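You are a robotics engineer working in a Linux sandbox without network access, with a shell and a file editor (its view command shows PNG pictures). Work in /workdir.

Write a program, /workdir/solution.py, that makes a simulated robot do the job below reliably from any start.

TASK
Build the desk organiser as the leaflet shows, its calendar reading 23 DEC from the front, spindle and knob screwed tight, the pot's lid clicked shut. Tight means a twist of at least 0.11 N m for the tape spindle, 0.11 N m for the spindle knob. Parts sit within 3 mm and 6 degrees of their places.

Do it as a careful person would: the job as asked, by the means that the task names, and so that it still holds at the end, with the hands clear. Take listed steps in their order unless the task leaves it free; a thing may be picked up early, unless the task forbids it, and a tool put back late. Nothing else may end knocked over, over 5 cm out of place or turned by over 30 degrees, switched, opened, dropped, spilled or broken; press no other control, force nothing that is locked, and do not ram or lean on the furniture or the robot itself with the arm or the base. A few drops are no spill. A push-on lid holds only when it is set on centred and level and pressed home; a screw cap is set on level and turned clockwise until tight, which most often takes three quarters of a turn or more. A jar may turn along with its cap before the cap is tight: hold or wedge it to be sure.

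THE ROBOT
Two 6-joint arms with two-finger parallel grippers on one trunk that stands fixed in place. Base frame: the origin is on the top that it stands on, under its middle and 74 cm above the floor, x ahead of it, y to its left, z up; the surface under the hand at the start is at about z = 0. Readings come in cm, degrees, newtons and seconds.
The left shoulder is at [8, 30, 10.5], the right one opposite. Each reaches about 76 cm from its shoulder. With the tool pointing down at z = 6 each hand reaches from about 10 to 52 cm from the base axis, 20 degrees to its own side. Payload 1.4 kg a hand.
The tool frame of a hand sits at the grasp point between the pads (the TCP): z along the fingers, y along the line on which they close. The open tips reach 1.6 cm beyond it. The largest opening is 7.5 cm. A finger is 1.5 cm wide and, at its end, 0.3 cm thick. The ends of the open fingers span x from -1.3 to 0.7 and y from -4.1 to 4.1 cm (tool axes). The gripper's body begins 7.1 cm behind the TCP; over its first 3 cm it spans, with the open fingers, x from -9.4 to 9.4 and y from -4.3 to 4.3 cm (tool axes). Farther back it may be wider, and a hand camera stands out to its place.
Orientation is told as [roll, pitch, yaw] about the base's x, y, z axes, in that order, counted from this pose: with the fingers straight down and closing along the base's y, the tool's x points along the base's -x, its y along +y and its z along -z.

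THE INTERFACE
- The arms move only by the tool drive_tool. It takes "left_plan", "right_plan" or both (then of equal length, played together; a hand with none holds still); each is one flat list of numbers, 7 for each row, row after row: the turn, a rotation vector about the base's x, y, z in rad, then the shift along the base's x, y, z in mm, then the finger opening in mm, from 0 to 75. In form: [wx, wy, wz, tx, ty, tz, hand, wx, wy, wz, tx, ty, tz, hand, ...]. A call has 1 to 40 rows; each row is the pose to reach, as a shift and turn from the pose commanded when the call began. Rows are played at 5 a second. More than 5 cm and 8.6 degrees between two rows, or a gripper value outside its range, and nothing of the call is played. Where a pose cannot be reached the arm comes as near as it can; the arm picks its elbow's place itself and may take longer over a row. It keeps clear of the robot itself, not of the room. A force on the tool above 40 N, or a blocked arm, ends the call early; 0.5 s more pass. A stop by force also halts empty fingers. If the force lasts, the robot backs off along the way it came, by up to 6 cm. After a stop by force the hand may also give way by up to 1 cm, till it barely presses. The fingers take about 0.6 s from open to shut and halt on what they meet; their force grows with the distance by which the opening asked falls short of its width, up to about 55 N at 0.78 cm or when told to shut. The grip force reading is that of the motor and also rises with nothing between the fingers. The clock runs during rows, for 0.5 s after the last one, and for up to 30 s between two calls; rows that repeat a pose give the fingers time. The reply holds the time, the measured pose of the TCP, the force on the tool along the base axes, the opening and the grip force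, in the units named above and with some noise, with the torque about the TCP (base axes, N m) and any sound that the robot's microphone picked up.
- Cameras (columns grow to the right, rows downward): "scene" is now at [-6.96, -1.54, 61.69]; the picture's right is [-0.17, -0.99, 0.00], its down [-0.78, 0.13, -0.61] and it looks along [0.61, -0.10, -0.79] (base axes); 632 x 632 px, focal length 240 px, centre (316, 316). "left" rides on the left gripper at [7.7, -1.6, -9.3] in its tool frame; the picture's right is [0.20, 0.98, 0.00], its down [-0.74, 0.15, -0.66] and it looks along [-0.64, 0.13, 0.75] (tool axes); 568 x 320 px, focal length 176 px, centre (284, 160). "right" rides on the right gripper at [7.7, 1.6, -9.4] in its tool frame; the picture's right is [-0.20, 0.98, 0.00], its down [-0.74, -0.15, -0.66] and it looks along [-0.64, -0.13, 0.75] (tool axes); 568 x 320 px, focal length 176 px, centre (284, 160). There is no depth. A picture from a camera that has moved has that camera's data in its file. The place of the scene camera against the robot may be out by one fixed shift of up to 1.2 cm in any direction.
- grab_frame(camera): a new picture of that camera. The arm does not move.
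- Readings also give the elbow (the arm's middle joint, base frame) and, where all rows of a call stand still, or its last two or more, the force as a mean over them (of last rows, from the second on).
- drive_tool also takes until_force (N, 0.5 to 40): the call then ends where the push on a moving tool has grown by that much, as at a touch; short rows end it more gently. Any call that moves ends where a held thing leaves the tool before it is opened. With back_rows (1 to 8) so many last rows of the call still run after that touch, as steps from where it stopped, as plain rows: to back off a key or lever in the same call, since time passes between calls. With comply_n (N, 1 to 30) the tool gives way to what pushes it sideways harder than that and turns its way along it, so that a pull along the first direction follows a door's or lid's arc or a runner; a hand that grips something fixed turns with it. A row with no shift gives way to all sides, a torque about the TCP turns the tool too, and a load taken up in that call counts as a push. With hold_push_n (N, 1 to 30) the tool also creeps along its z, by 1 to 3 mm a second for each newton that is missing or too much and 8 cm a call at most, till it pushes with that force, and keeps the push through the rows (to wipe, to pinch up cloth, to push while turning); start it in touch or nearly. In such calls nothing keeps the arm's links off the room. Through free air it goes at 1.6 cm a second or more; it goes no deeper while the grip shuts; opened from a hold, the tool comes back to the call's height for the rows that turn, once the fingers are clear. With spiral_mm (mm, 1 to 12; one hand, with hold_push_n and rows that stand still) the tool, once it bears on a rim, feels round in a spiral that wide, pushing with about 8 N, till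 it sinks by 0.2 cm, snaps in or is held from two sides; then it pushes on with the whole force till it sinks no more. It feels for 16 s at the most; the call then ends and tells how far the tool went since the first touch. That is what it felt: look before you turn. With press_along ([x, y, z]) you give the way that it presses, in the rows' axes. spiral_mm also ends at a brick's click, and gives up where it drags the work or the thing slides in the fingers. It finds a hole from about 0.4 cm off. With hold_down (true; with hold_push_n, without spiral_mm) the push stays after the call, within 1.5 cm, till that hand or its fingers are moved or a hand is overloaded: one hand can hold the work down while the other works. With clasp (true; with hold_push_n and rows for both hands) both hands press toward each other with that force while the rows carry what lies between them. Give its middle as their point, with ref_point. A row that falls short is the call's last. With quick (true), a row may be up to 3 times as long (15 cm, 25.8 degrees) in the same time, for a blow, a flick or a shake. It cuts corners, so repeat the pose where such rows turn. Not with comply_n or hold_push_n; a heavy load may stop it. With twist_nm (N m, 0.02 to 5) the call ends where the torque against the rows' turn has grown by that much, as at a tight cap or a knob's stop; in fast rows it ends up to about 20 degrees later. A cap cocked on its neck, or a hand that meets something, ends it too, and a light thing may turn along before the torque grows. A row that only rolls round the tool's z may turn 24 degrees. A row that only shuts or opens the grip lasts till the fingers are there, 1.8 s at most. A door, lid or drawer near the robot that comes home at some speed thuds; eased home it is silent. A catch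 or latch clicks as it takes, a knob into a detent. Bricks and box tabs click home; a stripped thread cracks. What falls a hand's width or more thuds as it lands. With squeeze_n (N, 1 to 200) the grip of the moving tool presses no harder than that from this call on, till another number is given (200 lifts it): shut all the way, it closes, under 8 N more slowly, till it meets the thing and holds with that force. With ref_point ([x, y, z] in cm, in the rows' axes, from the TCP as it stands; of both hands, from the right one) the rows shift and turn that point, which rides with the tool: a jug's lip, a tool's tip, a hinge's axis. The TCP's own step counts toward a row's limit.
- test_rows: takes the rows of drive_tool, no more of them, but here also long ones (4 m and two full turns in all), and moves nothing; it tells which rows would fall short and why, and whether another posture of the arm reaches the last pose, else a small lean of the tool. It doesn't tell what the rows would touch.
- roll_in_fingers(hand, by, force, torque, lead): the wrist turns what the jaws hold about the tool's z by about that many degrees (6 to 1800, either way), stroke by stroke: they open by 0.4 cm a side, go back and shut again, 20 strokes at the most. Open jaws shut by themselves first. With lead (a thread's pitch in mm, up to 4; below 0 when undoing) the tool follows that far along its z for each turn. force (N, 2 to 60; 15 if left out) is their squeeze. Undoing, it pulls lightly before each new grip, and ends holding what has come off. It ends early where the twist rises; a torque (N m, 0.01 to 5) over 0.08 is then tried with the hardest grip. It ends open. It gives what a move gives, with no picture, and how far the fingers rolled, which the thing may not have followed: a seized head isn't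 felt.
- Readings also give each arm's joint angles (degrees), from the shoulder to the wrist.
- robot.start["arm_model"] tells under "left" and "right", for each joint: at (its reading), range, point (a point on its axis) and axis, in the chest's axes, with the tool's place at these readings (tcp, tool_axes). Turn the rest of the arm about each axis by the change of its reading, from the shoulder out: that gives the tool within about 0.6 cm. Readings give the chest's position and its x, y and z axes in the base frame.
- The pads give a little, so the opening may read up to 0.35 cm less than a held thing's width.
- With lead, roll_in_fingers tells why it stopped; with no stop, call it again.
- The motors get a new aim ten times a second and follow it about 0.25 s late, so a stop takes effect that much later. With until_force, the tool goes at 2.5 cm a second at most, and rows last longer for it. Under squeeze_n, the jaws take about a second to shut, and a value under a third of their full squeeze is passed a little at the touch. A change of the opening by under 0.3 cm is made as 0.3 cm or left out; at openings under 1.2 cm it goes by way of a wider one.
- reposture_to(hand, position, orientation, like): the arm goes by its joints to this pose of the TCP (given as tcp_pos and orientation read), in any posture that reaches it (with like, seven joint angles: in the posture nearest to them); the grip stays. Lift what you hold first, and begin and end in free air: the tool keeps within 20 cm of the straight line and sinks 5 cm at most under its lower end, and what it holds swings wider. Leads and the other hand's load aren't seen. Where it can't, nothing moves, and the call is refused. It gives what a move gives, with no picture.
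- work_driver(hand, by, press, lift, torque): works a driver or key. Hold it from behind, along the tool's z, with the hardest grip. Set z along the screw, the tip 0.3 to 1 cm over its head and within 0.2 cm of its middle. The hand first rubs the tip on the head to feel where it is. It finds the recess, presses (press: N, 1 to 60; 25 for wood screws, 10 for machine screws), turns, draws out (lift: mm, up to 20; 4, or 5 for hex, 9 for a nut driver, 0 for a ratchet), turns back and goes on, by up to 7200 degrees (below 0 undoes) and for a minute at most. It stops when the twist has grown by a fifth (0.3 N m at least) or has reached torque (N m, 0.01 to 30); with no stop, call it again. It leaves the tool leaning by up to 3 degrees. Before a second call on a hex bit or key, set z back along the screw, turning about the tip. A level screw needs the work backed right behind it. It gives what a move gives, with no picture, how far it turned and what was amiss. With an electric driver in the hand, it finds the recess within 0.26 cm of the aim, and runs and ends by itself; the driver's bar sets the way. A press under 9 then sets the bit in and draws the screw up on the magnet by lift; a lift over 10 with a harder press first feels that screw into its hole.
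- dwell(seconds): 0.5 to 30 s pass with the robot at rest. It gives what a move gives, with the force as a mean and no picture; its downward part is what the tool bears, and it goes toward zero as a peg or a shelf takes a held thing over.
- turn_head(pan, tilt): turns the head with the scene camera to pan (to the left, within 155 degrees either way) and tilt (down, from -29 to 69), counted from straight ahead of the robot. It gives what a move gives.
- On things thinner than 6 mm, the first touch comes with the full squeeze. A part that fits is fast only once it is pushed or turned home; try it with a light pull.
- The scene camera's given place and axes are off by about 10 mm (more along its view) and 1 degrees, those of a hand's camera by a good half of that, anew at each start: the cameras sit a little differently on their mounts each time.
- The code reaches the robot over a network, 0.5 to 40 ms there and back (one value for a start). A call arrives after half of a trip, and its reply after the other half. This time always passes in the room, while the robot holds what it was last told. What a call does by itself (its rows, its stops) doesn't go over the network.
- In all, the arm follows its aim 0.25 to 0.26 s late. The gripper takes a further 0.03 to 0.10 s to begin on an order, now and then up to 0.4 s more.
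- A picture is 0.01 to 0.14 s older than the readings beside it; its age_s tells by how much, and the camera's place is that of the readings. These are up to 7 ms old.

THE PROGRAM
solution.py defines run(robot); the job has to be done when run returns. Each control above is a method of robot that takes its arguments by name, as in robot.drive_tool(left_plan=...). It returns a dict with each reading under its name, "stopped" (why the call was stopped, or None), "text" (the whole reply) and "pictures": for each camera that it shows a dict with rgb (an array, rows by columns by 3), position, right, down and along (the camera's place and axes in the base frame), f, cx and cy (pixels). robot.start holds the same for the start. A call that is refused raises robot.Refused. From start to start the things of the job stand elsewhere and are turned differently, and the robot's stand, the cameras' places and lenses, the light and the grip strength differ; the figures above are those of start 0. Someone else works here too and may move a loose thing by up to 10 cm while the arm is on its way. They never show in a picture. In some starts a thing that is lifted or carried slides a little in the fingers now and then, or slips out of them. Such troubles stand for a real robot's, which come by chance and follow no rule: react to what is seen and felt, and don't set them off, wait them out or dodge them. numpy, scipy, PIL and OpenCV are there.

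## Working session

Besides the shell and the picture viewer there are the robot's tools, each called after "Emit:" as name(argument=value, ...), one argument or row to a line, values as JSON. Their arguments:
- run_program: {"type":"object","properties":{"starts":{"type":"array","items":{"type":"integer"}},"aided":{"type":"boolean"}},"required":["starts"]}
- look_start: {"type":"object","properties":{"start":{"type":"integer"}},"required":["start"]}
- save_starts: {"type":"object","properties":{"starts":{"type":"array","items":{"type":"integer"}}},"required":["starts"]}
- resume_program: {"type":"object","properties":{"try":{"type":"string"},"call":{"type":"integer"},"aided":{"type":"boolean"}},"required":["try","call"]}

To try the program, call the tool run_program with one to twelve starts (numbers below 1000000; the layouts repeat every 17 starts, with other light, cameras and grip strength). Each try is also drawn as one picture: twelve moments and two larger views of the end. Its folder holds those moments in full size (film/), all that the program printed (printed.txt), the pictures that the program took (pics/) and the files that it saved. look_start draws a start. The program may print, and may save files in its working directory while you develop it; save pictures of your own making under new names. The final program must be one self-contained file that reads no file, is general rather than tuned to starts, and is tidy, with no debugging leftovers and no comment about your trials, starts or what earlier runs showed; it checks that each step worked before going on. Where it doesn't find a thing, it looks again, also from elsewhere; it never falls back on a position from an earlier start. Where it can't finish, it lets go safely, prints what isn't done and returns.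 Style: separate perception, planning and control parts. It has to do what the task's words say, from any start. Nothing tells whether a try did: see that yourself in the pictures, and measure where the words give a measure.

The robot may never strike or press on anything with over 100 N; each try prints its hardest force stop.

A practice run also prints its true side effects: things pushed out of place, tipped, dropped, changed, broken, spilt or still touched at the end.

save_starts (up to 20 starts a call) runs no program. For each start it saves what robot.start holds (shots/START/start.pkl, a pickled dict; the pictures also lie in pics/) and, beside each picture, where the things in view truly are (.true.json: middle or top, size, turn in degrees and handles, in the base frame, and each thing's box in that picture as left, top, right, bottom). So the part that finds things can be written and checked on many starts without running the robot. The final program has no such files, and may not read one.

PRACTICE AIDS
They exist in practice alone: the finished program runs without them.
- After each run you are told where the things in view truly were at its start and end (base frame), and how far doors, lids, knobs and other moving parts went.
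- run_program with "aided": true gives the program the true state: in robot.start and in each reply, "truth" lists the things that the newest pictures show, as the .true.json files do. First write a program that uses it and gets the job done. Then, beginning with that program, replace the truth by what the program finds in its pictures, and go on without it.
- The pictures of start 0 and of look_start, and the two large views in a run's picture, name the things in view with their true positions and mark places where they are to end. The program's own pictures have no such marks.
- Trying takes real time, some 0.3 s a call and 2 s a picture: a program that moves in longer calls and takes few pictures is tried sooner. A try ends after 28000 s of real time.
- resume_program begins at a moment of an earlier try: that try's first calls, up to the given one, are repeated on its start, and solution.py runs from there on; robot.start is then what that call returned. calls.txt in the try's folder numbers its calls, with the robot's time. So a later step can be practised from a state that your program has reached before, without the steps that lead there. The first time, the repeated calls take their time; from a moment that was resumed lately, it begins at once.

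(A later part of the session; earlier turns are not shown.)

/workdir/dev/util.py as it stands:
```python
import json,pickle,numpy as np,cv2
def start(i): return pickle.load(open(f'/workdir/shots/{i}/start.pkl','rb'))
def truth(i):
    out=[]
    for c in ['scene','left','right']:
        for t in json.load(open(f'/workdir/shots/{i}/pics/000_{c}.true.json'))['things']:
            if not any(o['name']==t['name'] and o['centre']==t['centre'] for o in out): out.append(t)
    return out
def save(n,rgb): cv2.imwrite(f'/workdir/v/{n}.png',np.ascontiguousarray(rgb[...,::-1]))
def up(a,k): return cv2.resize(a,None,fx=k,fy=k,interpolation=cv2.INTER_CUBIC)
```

View /workdir/v/m0.png

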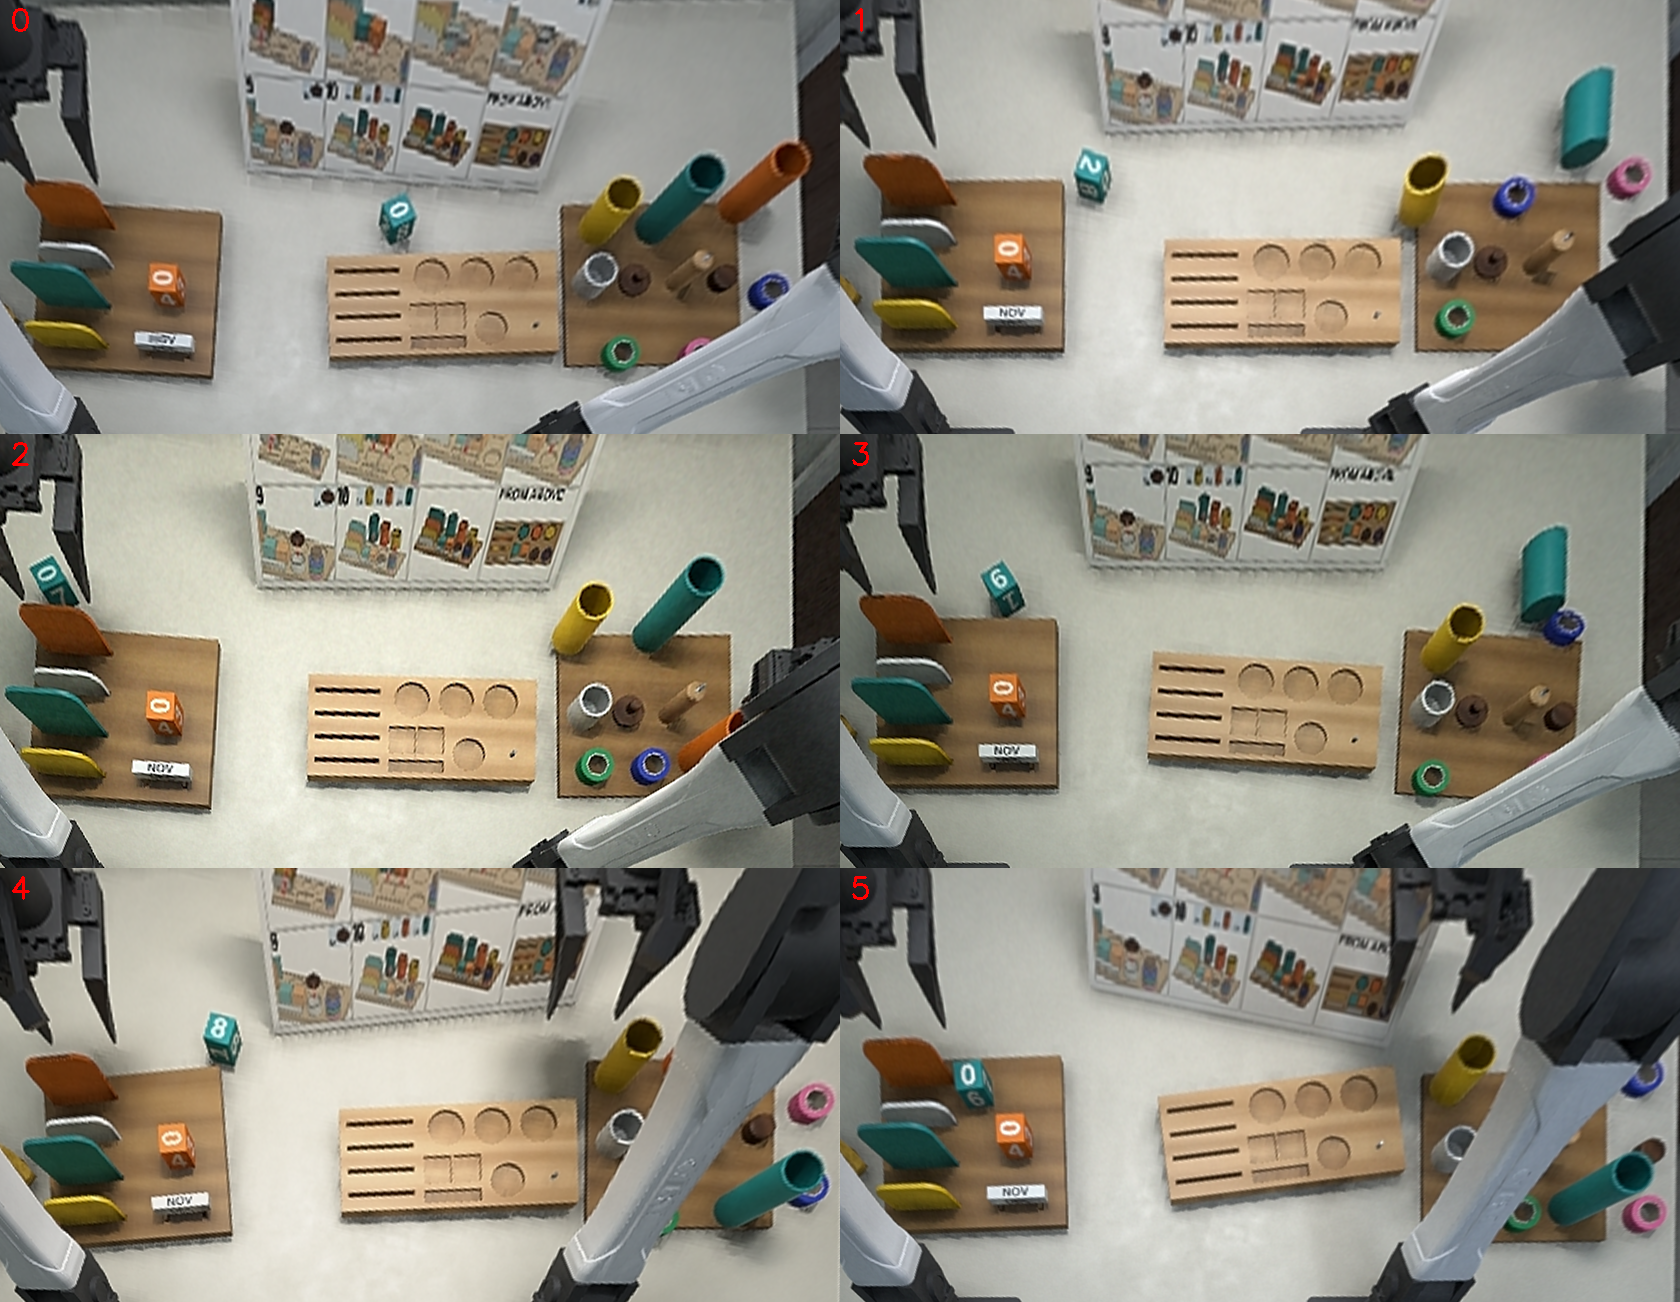

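View /workdir/v/m1.png

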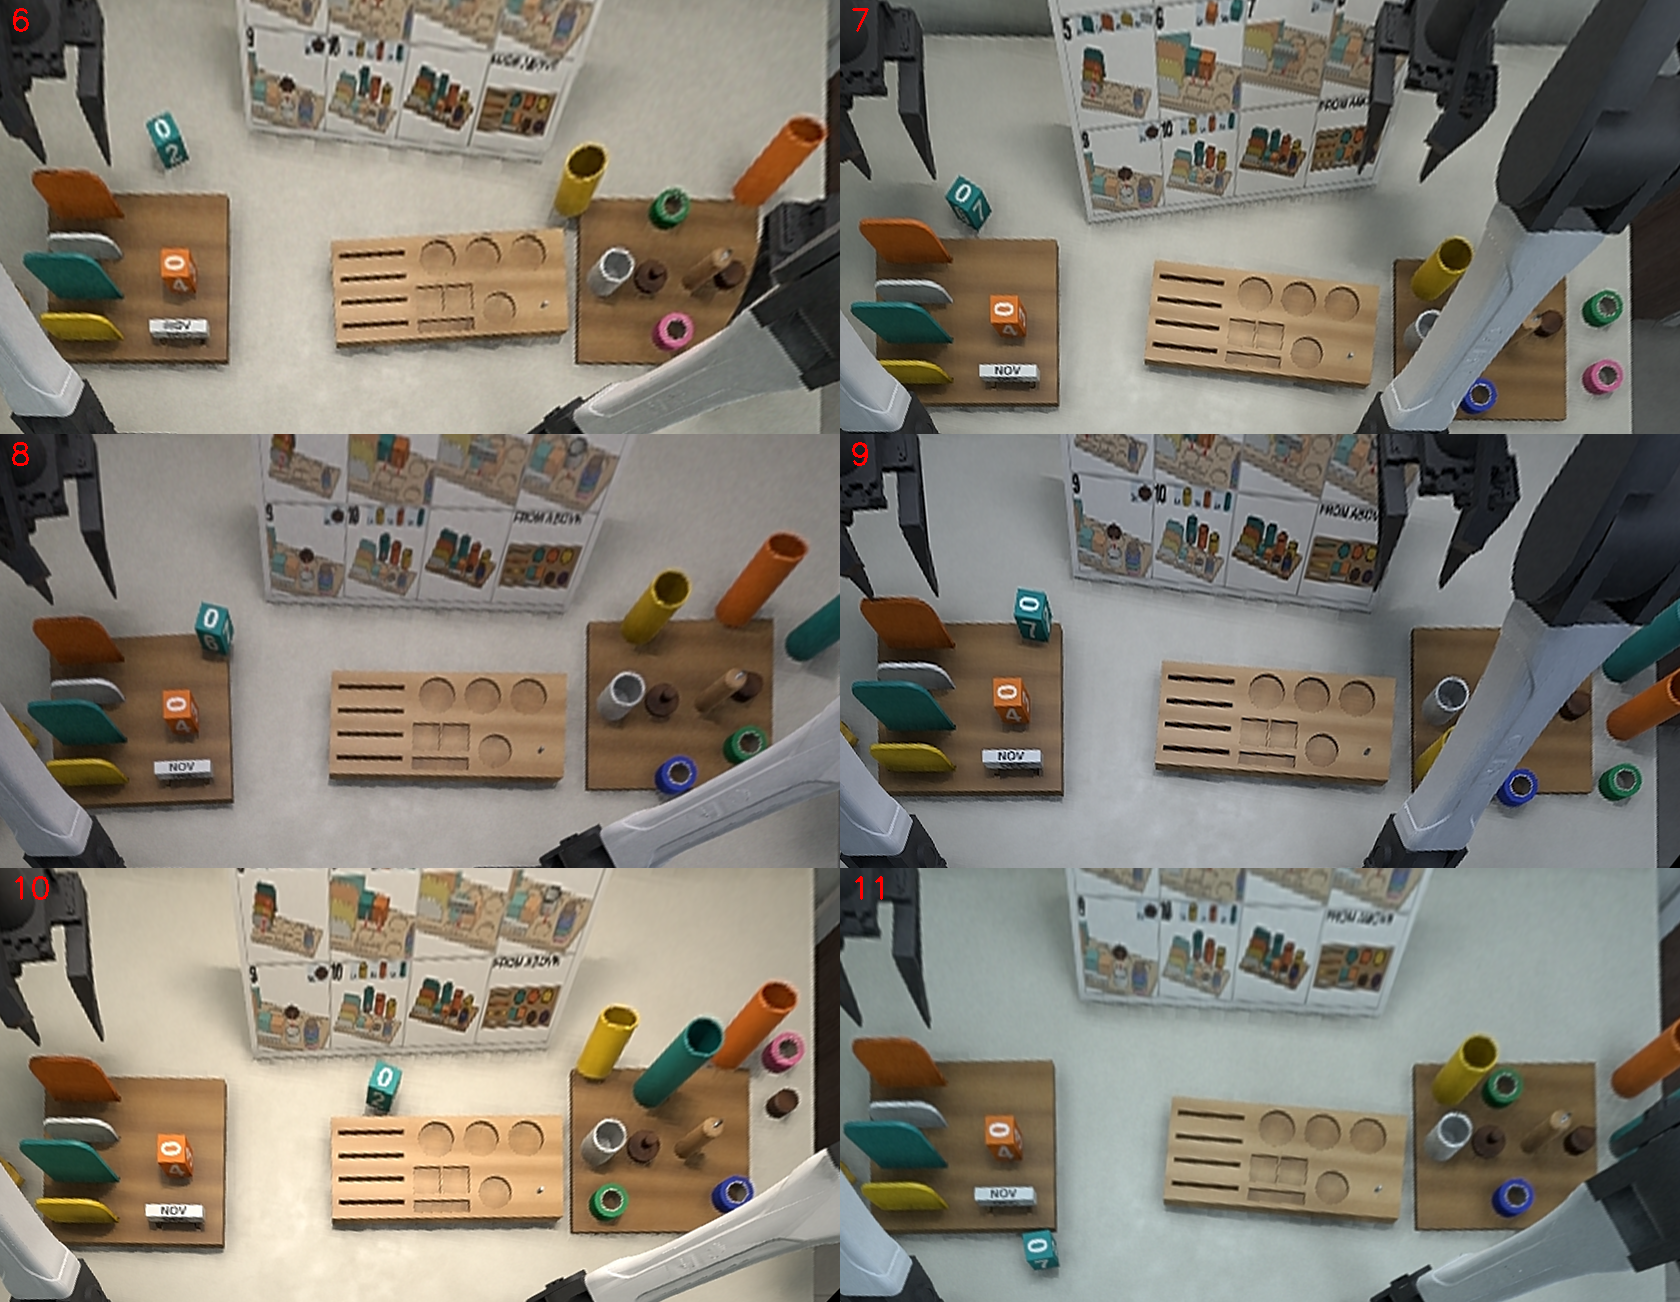

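View /workdir/v/m2.png

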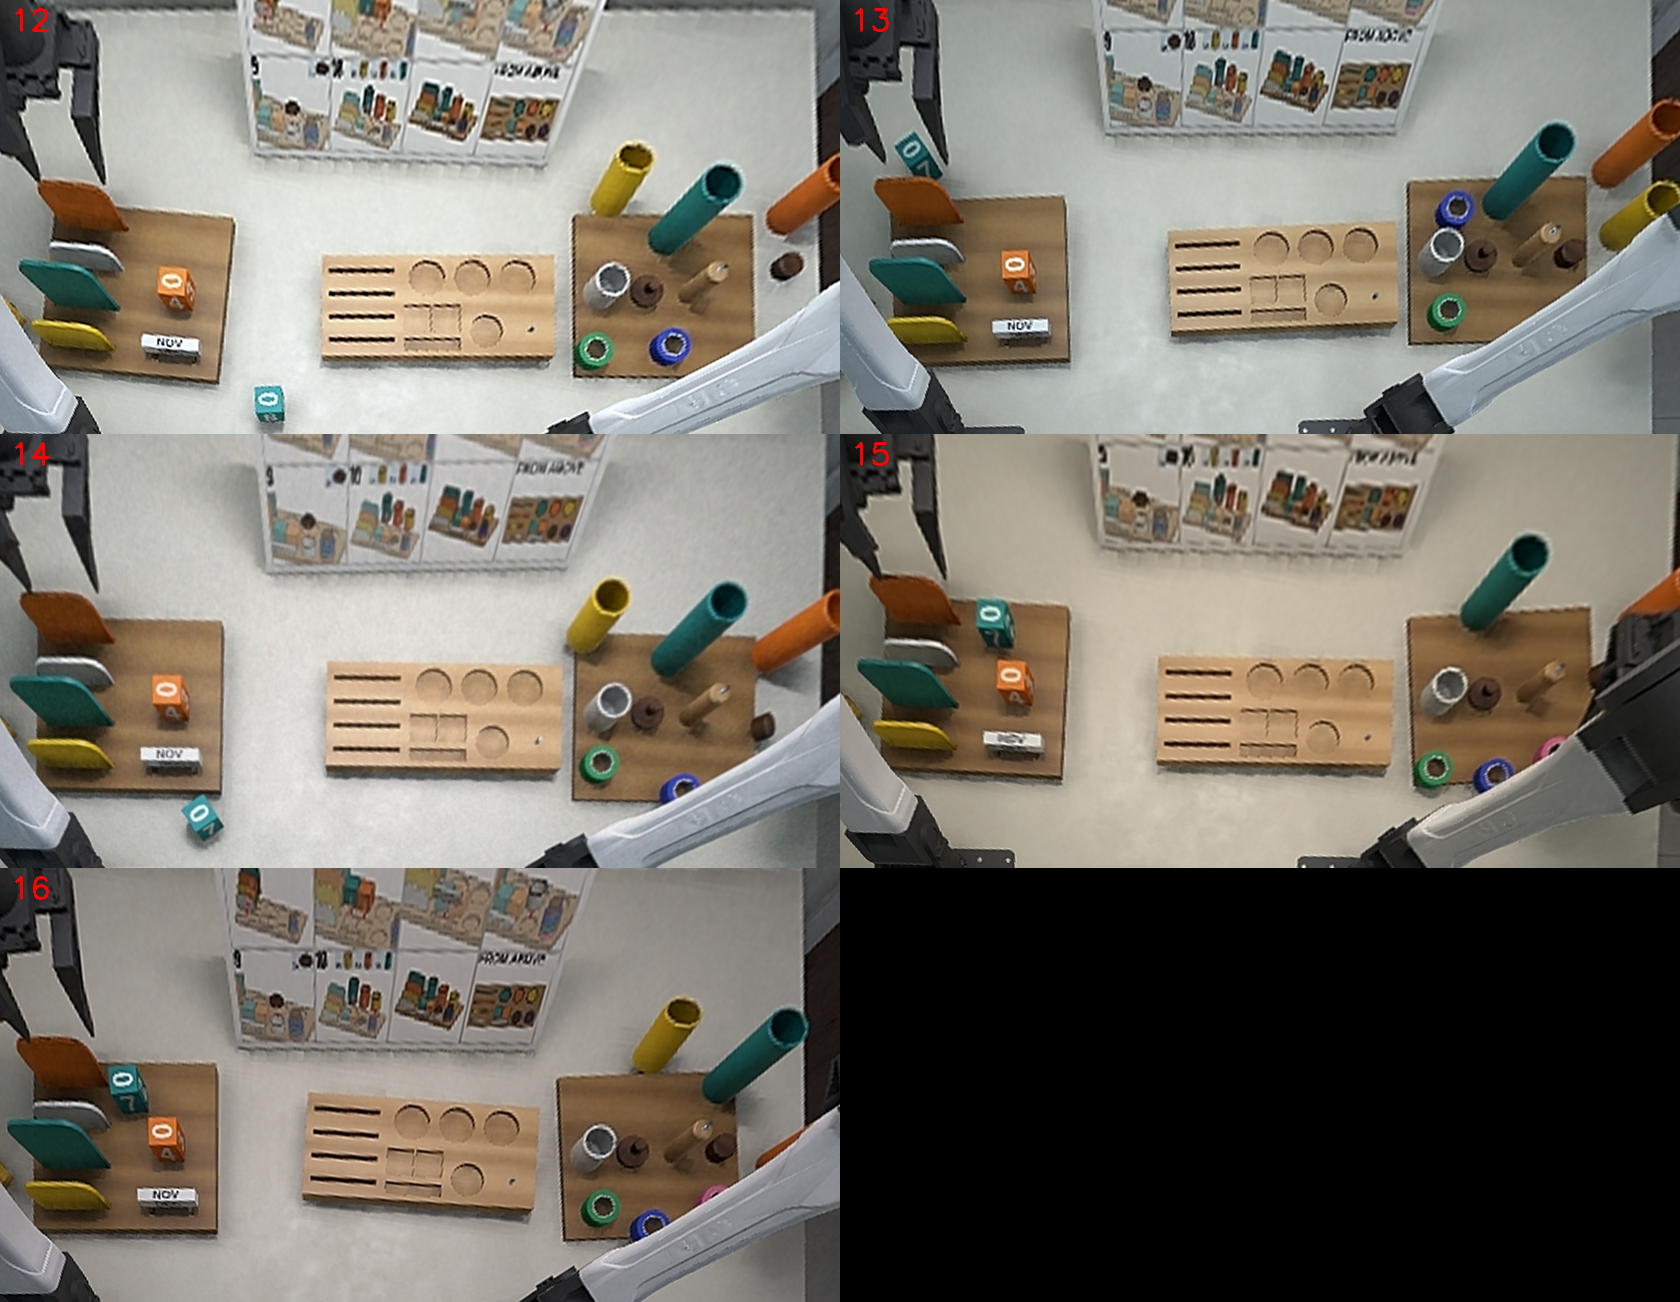

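```bash
cd /workdir; cat > solution.py <<'E'
import numpy as np, pickle, time, os
from scipy.spatial.transform import Rotation as Rot
R0=np.diag([-1.,1,-1])
def rot(rpy): return Rot.from_euler('xyz',rpy,degrees=True).as_matrix()@R0
class Arm:
    def __init__(s,robot,side):
        s.r=robot; s.side=side; s.p=np.array(robot.start[side+'_tcp_pos']); s.R=rot(robot.start[side+'_orientation']); s.g=75
    def go(s,p,rpy,g=None,**kw):
        R=rot(rpy); p=np.array(p,float)
        if g is not None: s.g=g
        w=Rot.from_matrix(R@s.R.T).as_rotvec(); d=(p-s.p)*10
        n=int(max(np.linalg.norm(d)/30,np.degrees(np.linalg.norm(w))/7))+1
        rows=[]
        for k in list(range(1,n+1))+[n,n]: rows+=list(w*k/n)+list(d*k/n)+[s.g]
        r=s.r.drive_tool(**{s.side+'_plan':[float(x) for x in rows]},**kw)
        s.p=p; s.R=R
        print('GO',s.side,p,rpy,'->',r[s.side+'_tcp_pos'],r[s.side+'_orientation'],r[s.side+'_wrist_force'],r[s.side+'_joint angles'],r['stopped'],list(r['pictures']),r['clock'])
        return r
def run(robot):
    print(os.getcwd()); print(robot.start.keys()); print(dir(robot))
    L=Arm(robot,'left'); R=Arm(robot,'right')
    t=time.time()
    r=L.go([35,30,22],[0,0,0]); print(r['text']); print(r.keys()); print(time.time()-t)
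    print(r.get('truth'))
    t=time.time(); r=robot.grab_frame(camera='left'); print(r['text'],r.keys(),time.time()-t)
    R.go([20,-60,22],[0,0,0])
    R.go([30,-45,22],[0,0,0]); robot.grab_frame(camera='right')
    R.go([25,-52,16],[0,30,0]); robot.grab_frame(camera='right')
    R.go([25,-22,16],[0,0,0]); robot.grab_frame(camera='right')
    R.go([25,-22,8],[0,0,0]); robot.grab_frame(camera='right')
    R.go([25,-10,8],[0,0,0]); robot.grab_frame(camera='right')
    R.go([33,-12,14],[0,-30,0]); robot.grab_frame(camera='right')
    for y in (-4,-12,-20,-27):
        R.go([41,y,14],[0,-40,0]); robot.grab_frame(camera='right')
    for y in (-27,-20,-12,-4):
        R.go([40,y,7],[0,-40,0]) if abs(y+12)>100 else None
    R.go([30,-40,25],[0,0,0])
    L.go([22,19,10],[0,0,0]); robot.grab_frame(camera='left')
    L.go([20,19,8],[0,-30,0]); robot.grab_frame(camera='left')
    L.go([28,19,12],[0,0,0]); robot.grab_frame(camera='left')
    L.go([30,19,12],[0,0,90]); robot.grab_frame(camera='left')
    L.go([30,19,12],[0,0,-90]); robot.grab_frame(camera='left')
    robot.grab_frame(camera='scene')
E
```

```text
(no output)
```

Emit:
run_program(
  starts=[0],
  aided=true,
)

```text
start 0: the program ran to its end; ended at 38 s after 35 calls; force stops 0; side effects: none; picture: runs/002_start0/film.png
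truly, at the start (base frame, cm): organiser base middle [28.4, -18.3, 1.5], turned -89.0 degrees; letter divider middle [34.8, 32.1, 2.9], turned -94.0 degrees; letter divider middle [23.7, 33.0, 3.7], turned -94.0 degrees; letter divider middle [40.4, 31.7, 4.4], turned -94.0 degrees; letter divider middle [29.2, 32.5, 5.2], turned -94.0 degrees; pencil cup middle [39.3, -48.5, 5.3], turned 90.0 degrees; pencil cup middle [42.1, -60.5, 4.6], turned 132.0 degrees; pencil cup middle [39.3, -40.5, 3.8], turned 90.0 degrees; date cube middle [40.3, -12.2, 1.8], turned -155.0 degrees; date cube middle [30.5, 19.4, 3.4], turned -4.0 degrees; month bar middle [23.1, 20.0, 3.1], turned -94.0 degrees; clip pot middle [31.5, -39.2, 2.4], turned 90.0 degrees; tape roll middle [20.5, -54.0, 1.6], turned -178.0 degrees; tape roll middle [21.1, -43.1, 1.6], turned 99.0 degrees; tape roll middle [29.9, -65.0, 0.8], turned -1.0 degrees; clip pot lid middle [31.5, -45.4, 2.1], turned 90.0 degrees
truly, at the end (base frame, cm): organiser base middle [28.4, -18.3, 1.5], turned -89.0 degrees; letter divider middle [35.1, 31.9, 2.9], turned -94.0 degrees; letter divider middle [24.0, 32.6, 3.7], turned -94.0 degrees; letter divider middle [40.7, 31.6, 4.4], turned -94.0 degrees; letter divider middle [29.1, 32.3, 5.1], turned -94.0 degrees; pencil cup middle [39.3, -48.5, 5.3], turned 90.0 degrees; pencil cup middle [42.1, -60.5, 4.6], turned 132.0 degrees; pencil cup middle [39.3, -40.5, 3.8], turned 90.0 degrees; date cube middle [40.3, -12.2, 1.8], turned -155.0 degrees; date cube middle [31.1, 19.9, 3.4], turned -16.0 degrees; month bar middle [22.8, 19.1, 3.1], turned -107.0 degrees; clip pot middle [31.5, -39.2, 2.4], turned 90.0 degrees; tape roll middle [21.1, -43.1, 1.6],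 turned 99.0 degrees; tape roll middle [29.9, -65.0, 0.8], turned -1.0 degrees; clip pot lid middle [31.5, -45.4, 2.1], turned 90.0 degrees; tape spindle middle [31.5, -51.6, 3.8], turned 90.0 degrees
1] [-60.6, 20.2, 0.0, 72.1, 87.2, 90.4, -60.5] None [] 2.3
GO right [ 30. -45.  22.] [0, 0, 0] -> [29.39, -46.39, 16.75] [-0.2, 0.0, 0.1] [0.9, -0.4, 0.6] [-30.4, 11.8, 0.0, 81.8, 86.3, 90.2, -30.6] None [] 4.6
GO right [ 25. -52.  16.] [0, 30, 0] -> [28.4, -47.55, 15.56] [-0.6, 5.5, 0.2] [-1.8, 1.2, 0.8] [-31.4, 14.9, 0.0, 81.9, 87.6, 93.4, -31.5] None [] 5.5
GO right [ 25. -22.  16.] [0, 0, 0] -> [28.14, -17.72, 15.45] [-0.6, -24.4, 0.1] [0.5, -0.9, 0.9] [32.9, -14.6, 0.0, 110.9, 63.2, 103.5, 30.5] None [] 8.6
GO right [ 25. -22.   8.] [0, 0, 0] -> [28.29, -17.63, 7.78] [-0.6, -24.4, 0.0] [0.5, -0.1, 1.1] [32.9, -13.7, 0.0, 127.8, 45.5, 103.5, 30.6] None [] 10.1
GO right [ 25. -10.   8.] [0, 0, 0] -> [28.21, -5.87, 7.66] [-0.6, -24.2, 0.1] [-1.3, -2.5, 0.6] [51.4, 5.3, 0.0, 109.9, 49.6, 109.0, 48.9] None [] 12.1
GO right [ 33. -12.  14.] [0, -30, 0] -> [36.17, -7.86, 13.54] [-0.6, -54.0, 0.0] [1.1, 2.0, 0.7] [49.1, -4.9, 0.0, 118.7, 24.7, 128.3, 34.5] None [] 14.0
GO right [41. -4. 14.] [0, -40, 0] -> [43.99, 0.17, 13.74] [-0.4, -64.0, -0.7] [1.2, 3.0, 0.2] [50.6, 15.7, 0.0, 102.6, 9.9, 134.9, 28.9] None [] 15.7
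GO right [ 41. -12.  14.] [0, -40, 0] -> [44.31, -7.82, 13.18] [-1.2, -64.1, -0.1] [1.2, 1.9, 0.1] [41.7, 4.2, 0.0, 118.9, 0.7, 128.0, 21.7] None [] 17.2
GO right [ 41. -20.  14.] [0, -40, 0] -> [44.45, -15.83, 13.26] [-1.1, -64.0, -0.2] [1.5, 1.1, -0.4] [29.7, -6.3, 0.0, 129.9, -4.0, 117.7, 14.3] None [] 18.7
GO right [ 41. -27.  14.] [0, -40, 0] -> [44.42, -22.8, 13.41] [-1.0, -63.9, -0.2] [1.4, 0.8, 0.2] [16.5, -13.0, 0.0, 135.6, -5.4, 106.0, 7.6] None [] 20.3
GO right [ 30. -40.  25.] [0, 0, 0] -> [33.24, -35.64, 24.43] [-1.0, -24.5, -0.1] [-0.6, 0.1, -1.5] [-12.4, -5.7, 0.0, 82.7, 78.8, 86.0, -11.2] None [] 22.6
GO left [22. 19. 10.] [0, 0, 0] -> [24.22, 19.26, 4.13] [-0.2, 0.6, -0.2] [3.2, -0.8, 0.9] [25.1, -0.8, 0.0, 125.0, 56.3, 89.6, 24.9] None [] 24.9
GO left [20. 19.  8.] [0, -30, 0] -> [23.24, 18.43, 3.87] [-2.0, -32.0, 0.9] [-1.4, 4.0, 16.2] [42.3, -29.9, 0.0, 148.4, 35.7, 109.7, 38.2] None [] 26.8
GO left [28. 19. 12.] [0, 0, 0] -> [30.28, 19.03, 6.2] [-0.1, 0.2, -0.1] [-5.6, 1.2, -1.7] [20.8, 9.5, 0.0, 108.8, 61.8, 89.8, 20.7] None [] 28.7
GO left [30. 19. 12.] [0, 0, 90] -> [32.43, 18.83, 6.27] [0.1, 0.2, 90.0] [1.7, 0.1, -0.5] [14.3, 2.1, 0.0, 116.8, 61.1, 89.8, 104.3] None [] 32.3
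GO left [30. 19. 12.] [0, 0, -90] -> [32.39, 18.95, 6.14] [-0.4, 0.1, -89.6] [0.8, -0.5, 0.8] [30.2, 9.5, 0.0, 108.9, 62.0, 89.9, -59.4] None [] 38.4
```

```bash
cd /workdir; ls runs/002_start0 runs/002_start0/*/ | head -80; head -c 5000 runs/002_start0/printed.txt; cat runs/002_start0/calls.txt | head -10
```

```text
runs/002_start0:
calls.txt
film
film.png
pics
printed.txt
solution.py

runs/002_start0/film/:
00_0s.png
01_5s.png
02_5s.png
03_12s.png
04_17s.png
05_23s.png
06_23s.png
07_29s.png
08_38s.png
09_38s.png
10_38s.png
11_38s.png

runs/002_start0/pics/:
000_left.json
000_left.png
000_right.json
000_right.png
000_scene.json
000_scene.png
002_left.json
002_left.png
005_right.json
005_right.png
008_right.json
008_right.png
010_right.json
010_right.png
012_right.json
012_right.png
015_right.json
015_right.png
017_right.json
017_right.png
019_right.json
019_right.png
022_right.json
022_right.png
024_right.json
024_right.png
026_right.json
026_right.png
030_left.json
030_left.png
032_left.json
032_left.png
035_left.json
035_left.png
037_left.json
037_left.png
040_left.json
040_left.png
041_scene.json
041_scene.png
/workdir/runs/002_start0
dict_keys(['stopped', 'text', 'clock', 'left_tcp_pos', 'left_orientation', 'left_wrist_force', 'left_torque', 'left_opening', 'left_gripper_force', 'left_joint angles', 'left_elbow', 'right_tcp_pos', 'right_orientation', 'right_wrist_force', 'right_torque', 'right_opening', 'right_gripper_force', 'right_joint angles', 'right_elbow', 'chest position', 'chest axes', 'head pan, tilt', 'truth', 'pictures', 'arm_model'])
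['Refused', '__class__', '__delattr__', '__dict__', '__dir__', '__doc__', '__eq__', '__firstlineno__', '__format__', '__ge__', '__getattr__', '__getattribute__', '__getstate__', '__gt__', '__hash__', '__init__', '__init_subclass__', '__le__', '__lt__', '__module__', '__ne__', '__new__', '__reduce__', '__reduce_ex__', '__repr__', '__setattr__', '__sizeof__', '__static_attributes__', '__str__', '__subclasshook__', '__weakref__', '_answer', '_n', 'start']
GO left [35. 30. 22.] [0, 0, 0] -> [37.56, 29.71, 15.94] [-0.2, 0.3, -0.1] [0.9, -0.2, 0.1] [0.4, 20.6, 0.0, 72.4, 87.3, 89.8, 0.2] None [] 1.1
clock: 1.1
left_tcp_pos: [37.56, 29.71, 15.94]
left_orientation: [-0.2, 0.3, -0.1]
left_wrist_force: [0.9, -0.2, 0.1]
left_torque: [0.04, -0.04, 0.0]
left_opening: 7.5
left_gripper_force: 0.1
left_joint angles: [0.4, 20.6, 0.0, 72.4, 87.3, 89.8, 0.2]
left_elbow: [17.29, 29.91, 35.21]
left hand out of reach, approached as far as the arm can: row 3 (row 3: joint 4 at its end (1 is at the shoulder); short by 1.4 cm and 0.0 degrees)
right_tcp_pos: [18.8, -62.91, 11.65]
right_orientation: [-1.0, -0.1, -0.2]
right_wrist_force: [-0.5, 0.0, -0.2]
right_torque: [0.01, -0.02, -0.01]
right_opening: 7.5
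right_gripper_force: 0.1
right_joint angles: [-62.2, 21.2, 0.0, 81.2, 76.7, 90.4, -62.0]
right_elbow: [11.41, -40.21, 35.1]
left joints allow a turn about the tool's z of: [120.0, -120.0]
chest position: [-0.01, -0.0, 10.48]
chest axes: [[1.0, 0.0, 0.0], [0.0, 1.0, 0.0], [0.0, 0.0, 1.0]]
head pan, tilt: [-9.7, 52.1]
dict_keys(['stopped', 'text', 'clock', 'left_tcp_pos', 'left_orientation', 'left_wrist_force', 'left_torque', 'left_opening', 'left_gripper_force', 'left_joint angles', 'left_elbow', 'left hand out of reach, approached as far as the arm can', 'right_tcp_pos', 'right_orientation', 'right_wrist_force', 'right_torque', 'right_opening', 'right_gripper_force', 'right_joint angles', 'right_elbow', "left joints allow a turn about the tool's z of", 'chest position', 'chest axes', 'head pan, tilt', 'truth', 'pictures'])
0.8486955165863037
[{'name': 'organiser base', 'centre': [28.4, -18.3, 1.5], 'size': [32.0, 14.0, 3.0], 'yaw': -89.0, 'tilt': 0, 'foot_top_z': [0.0, 3.0]}, {'name': 'letter divider', 'centre': [34.8, 32.1, 2.9], 'size': [9.0, 0.6, 5.0], 'yaw': -94.0, 'tilt': 0, 'foot_top_z': [0.4, 5.4]}, {'name': 'letter divider', 'centre': [23.7, 33.0, 3.7], 'size': [9.0, 0.6, 6.5], 'yaw': -94.0, 'tilt': 0, 'foot_top_z': [0.4, 6.9]}, {'name': 'letter divider', 'centre': [40.4, 31.7, 4.4], 'size': [9.0, 0.6, 8.0], 'yaw': -94.0, 'tilt': 0, 'foot_top_z': [0.4, 8.4]}, {'name': 'letter divider', 'centre': [29.2, 32.5, 5.2], 'size': [9.0, 0.6, 9.5], 'yaw': -94.0, 'tilt': 0, 'foot_top_z': [0.4, 9.9]}, {'name': 'pencil cup', 'centre': [39.3, -48.5, 5.3], 'size': [4.8, 4.8, 9.0], 'yaw': 90.0, 'tilt': 0, 'foot_top_z': [0.8, 9.8]}, {'name': 'pencil cup', 'centre': [42.1, -60.5, 4.6], 'size': [4.8, 4.8, 7.5], 'yaw': 132.0, 'tilt': 0, 'foot_top_z': [0.8, 8.3]}, {'name': 'pencil cup',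 'centre': [39.3, -40.5, 3.8], 'size': [4.8, 4.8, 6.0], 'yaw': 90.0, 'tilt': 0, 'foot_top_z': [0.8, 6.8]}, {'name': 'date cube', 'centre': [40.3, -12.2, 1.8], 'size': [3.6, 3.6, 3.6], 'yaw': -155.0, 'tilt': 0, 'foot_top_z': [0.0, 3.6]}, {'name': 'date cube', 'centre': [30.5, 19.4, 3.4], 'size': [3.6, 3.6, 3.6], 'yaw': -4.0, 'tilt': 0, 'foot_top_z': [1.6, 5.2]}, {'name': 'month bar', 'centre': [23.1, 20.0, 3.1], 'size': [7.6, 1.6, 1.6], 'yaw': -94.0, 'tilt': 0, 'foot_top_z': [2.3, 3.9]}, {'name': 'clip pot', 'centre': [31.5, -39.2, 2.4], 'size': [4.4, 4.4, 3.2], 'yaw': 90.0, 'tilt': 0, 'foot_top_z': [0.8, 4.0]}, {'name': 'tape roll', 'centre': [20.5, -54.0, 1.6], 'size': [4.6, 4.6, 1.5], 'yaw': -178.0, 'tilt': 0, 'foot_top_z': [0.8, 2.3]}, {'name': 'tape roll', 'centre': [21.1, -43.1, 1.6], 'size': [4.6, 4.6, 1.5], 'yaw': 99.0, 'tilt': 0, 'foot_top_z': [0.8, 2.3]}, {'name': 'tape roll', 'centre': [29.9, -65.0, 0.8], 'size': [4.6, 4.6, 1.5], 'yaw': -1.0, 'tilt': 0, 'foot_top_z': [0.0, 1.5]}, {'name': 'clip pot lid', 'centre': [31.5, -45.4, 2.1], 'size': [4.4, 4.4, 2.5], 'yaw': 90.0, 'tilt': 0, 'foot_top_z': [0.8, 3.3]}]
taken dict_keys(['stopped', 'text', 'taken', 'truth', 'pictures']) 0.6961662769317627
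GO right [ 20. -60.  22.] [0, 0, 0] -> [19.22, -61.43, 16.25] [-0.6, 0.1, -0.1] [-1.6, 0.1, -1.1] [-60.6, 20.2, 0.0, 72.1, 87.2, 90.4, -60.5] None [] 2.3
GO right [ 30. -45.  22.] [0, 0, 0] -> [29.39, -46.39, 16.75] [-0.2, 0.0, 0.1] [0.9, -0.4, 0.6] [-30.4, 11.8, 0.0, 81.8, 86.3, 90.2, -30.6] None [] 4.6
GO right [ 25. -52.  161 1.1 s drive_tool
2 1.1 s grab_frame
3 2.3 s drive_tool
4 4.6 s drive_tool
5 4.6 s grab_frame
6 5.5 s drive_tool
7 5.5 s grab_frame
8 8.6 s drive_tool
9 8.6 s grab_frame
10 10.1 s drive_tool
```

View /workdir/runs/002_start0/film.png

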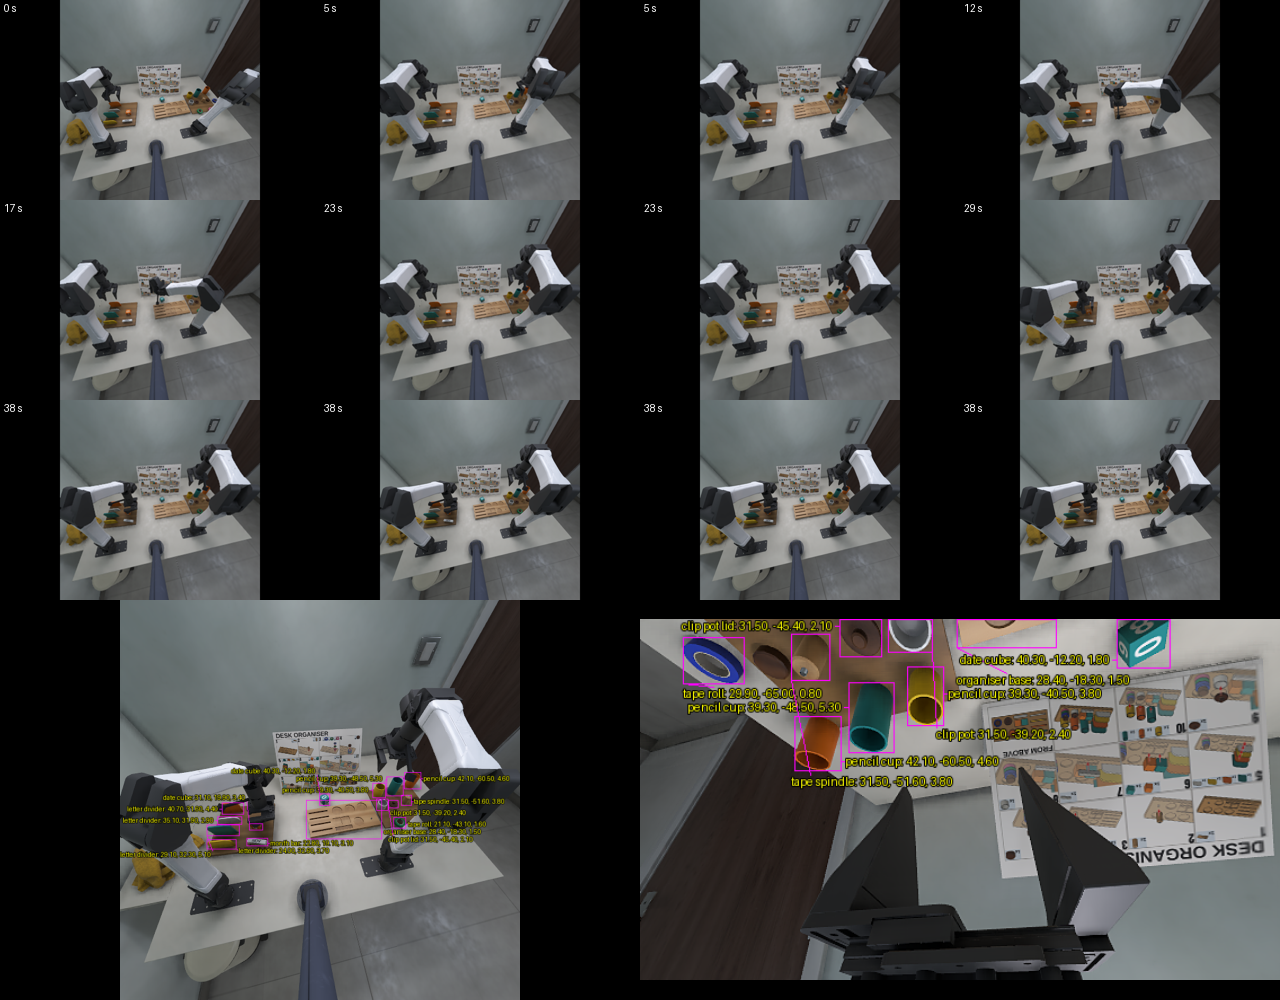

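```bash
cd /workdir; cat >> dev/util.py <<'E'
import glob,os
def pic(path):
    d=json.load(open(path[:-4]+'.json')); d={k:(np.array(v) if isinstance(v,list) else v) for k,v in d.items()}
    d['rgb']=cv2.imread(path)[...,::-1].copy(); return d
def sheet(name,paths,cols=3,k=1,flip=True):
    ims=[]
    for p in paths:
        a=cv2.imread(p)[...,::-1].copy()
        if flip and 'scene' not in p: a=a[::-1,::-1].copy()
        if k!=1: a=up(a,k)
        cv2.putText(a,os.path.basename(p)[:-4],(5,18),0,.6,(255,255,0),2); ims.append(a)
    H=max(a.shape[0] for a in ims); W=max(a.shape[1] for a in ims)
    ims=[np.pad(a,((0,H-a.shape[0]),(0,W-a.shape[1]),(0,0))) for a in ims]
    while len(ims)%cols: ims.append(ims[0]*0)
    save(name,np.vstack([np.hstack(ims[i:i+cols]) for i in range(0,len(ims),cols)]))
E
cd dev; python3 - <<'E'
from util import *
ps=[p for p in sorted(glob.glob('../runs/002_start0/pics/*.png')) if 'scene' not in p and '000' not in p]
sheet('a',ps[1:])
E
```

```text
(no output)
```

View /workdir/v/a.png

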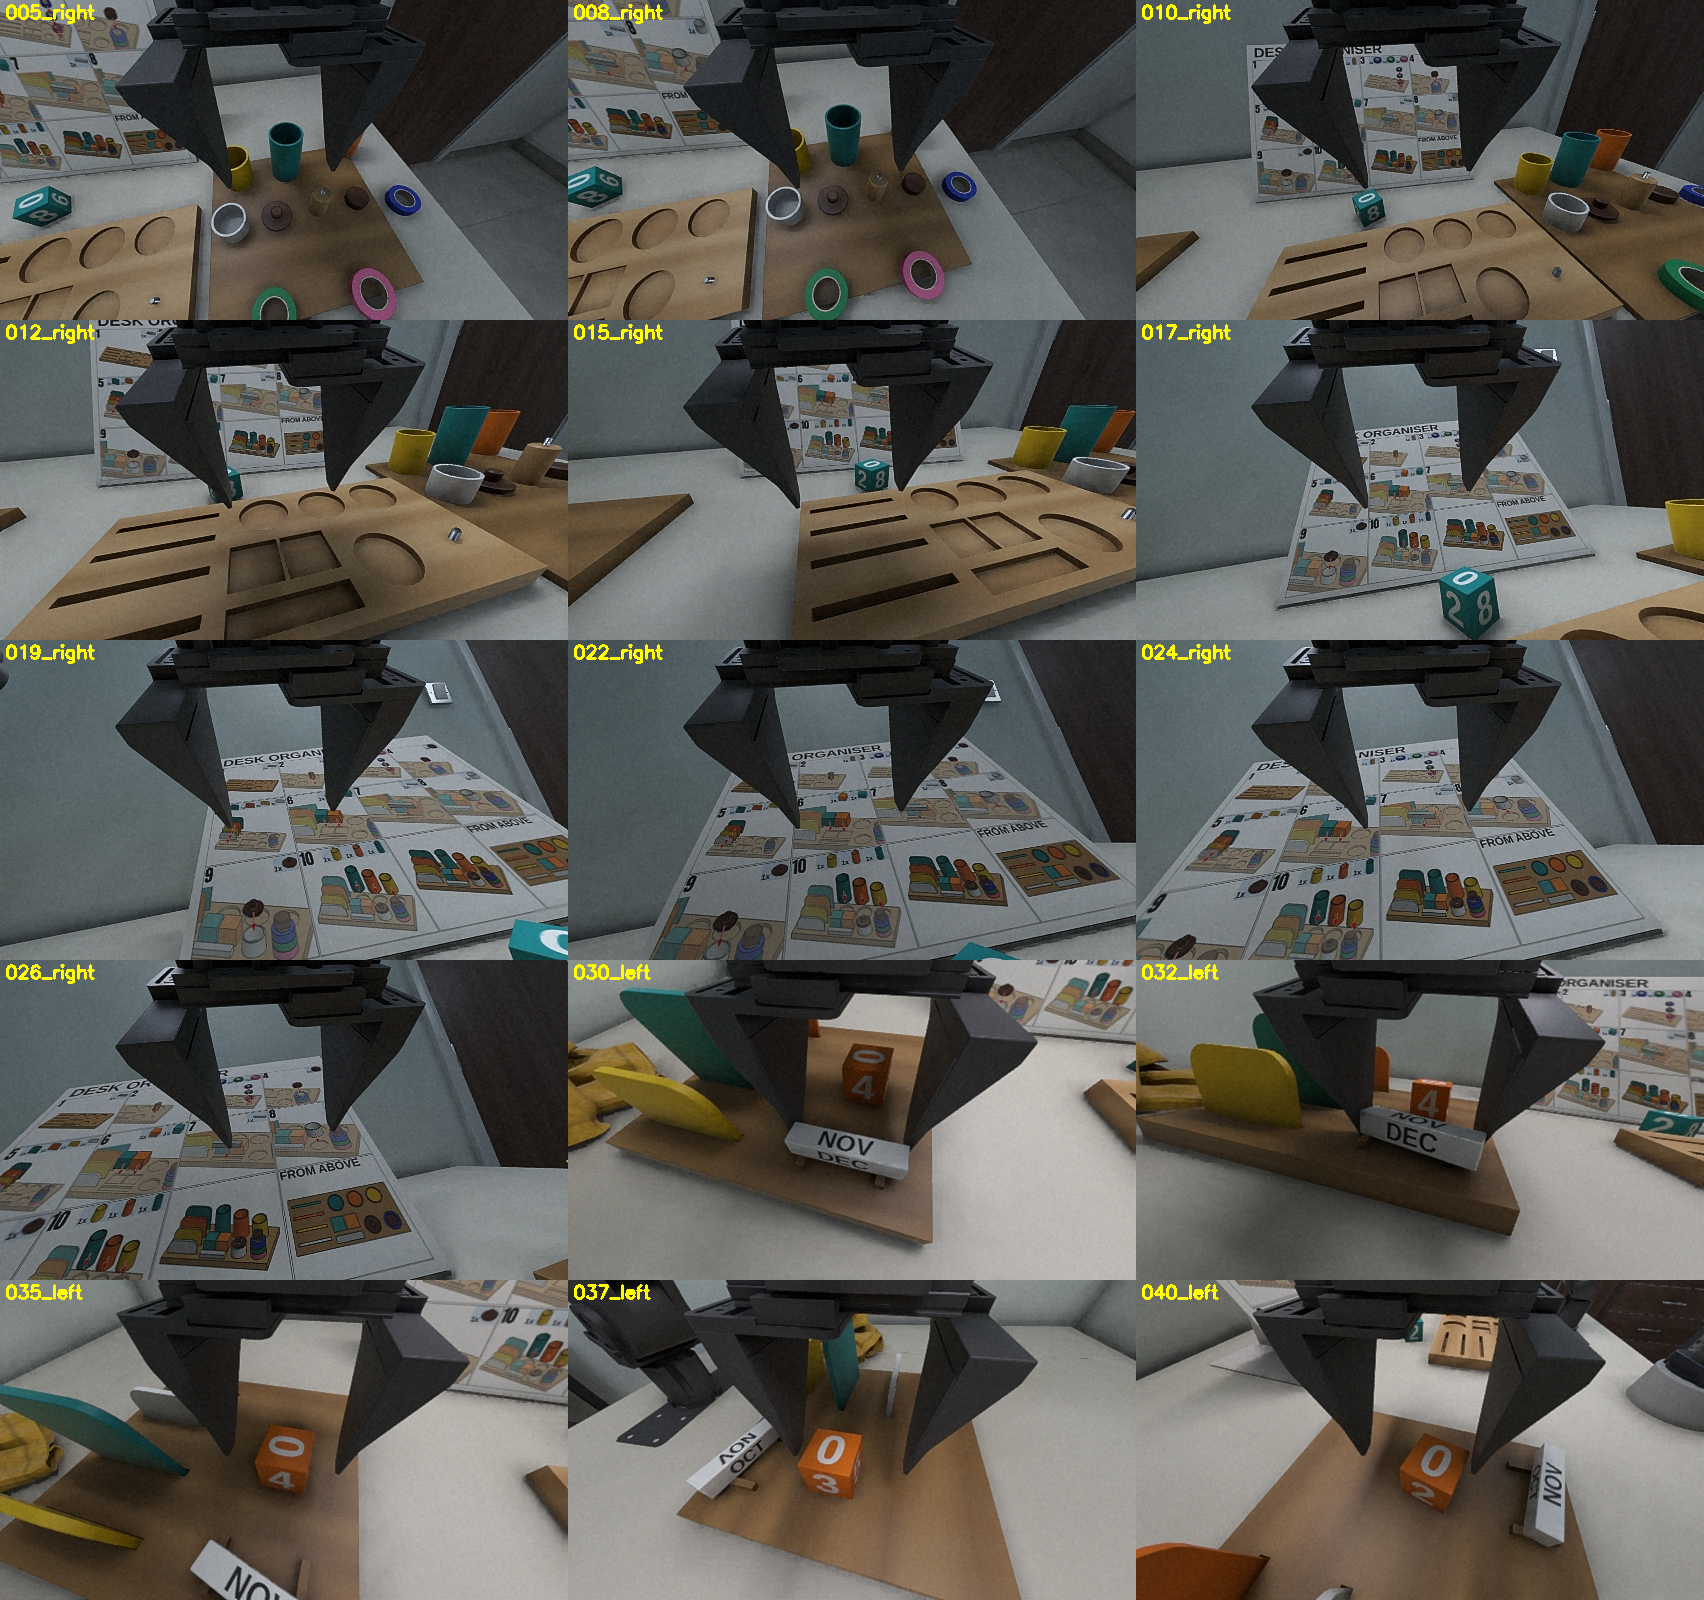

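```bash
cd /workdir/dev; python3 - <<'E'
from util import *
a=pic('../runs/002_start0/pics/026_right.png')['rgb'][::-1,::-1]
b=pic('../runs/002_start0/pics/022_right.png')['rgb'][::-1,::-1]
g=lambda x:np.clip(x*1.4,0,255).astype('u1')
save('a',np.vstack([g(up(a[110:320,0:450],3.5)),g(up(b[110:320,70:520],3.5))]))
E
```

```text
(no output)
```

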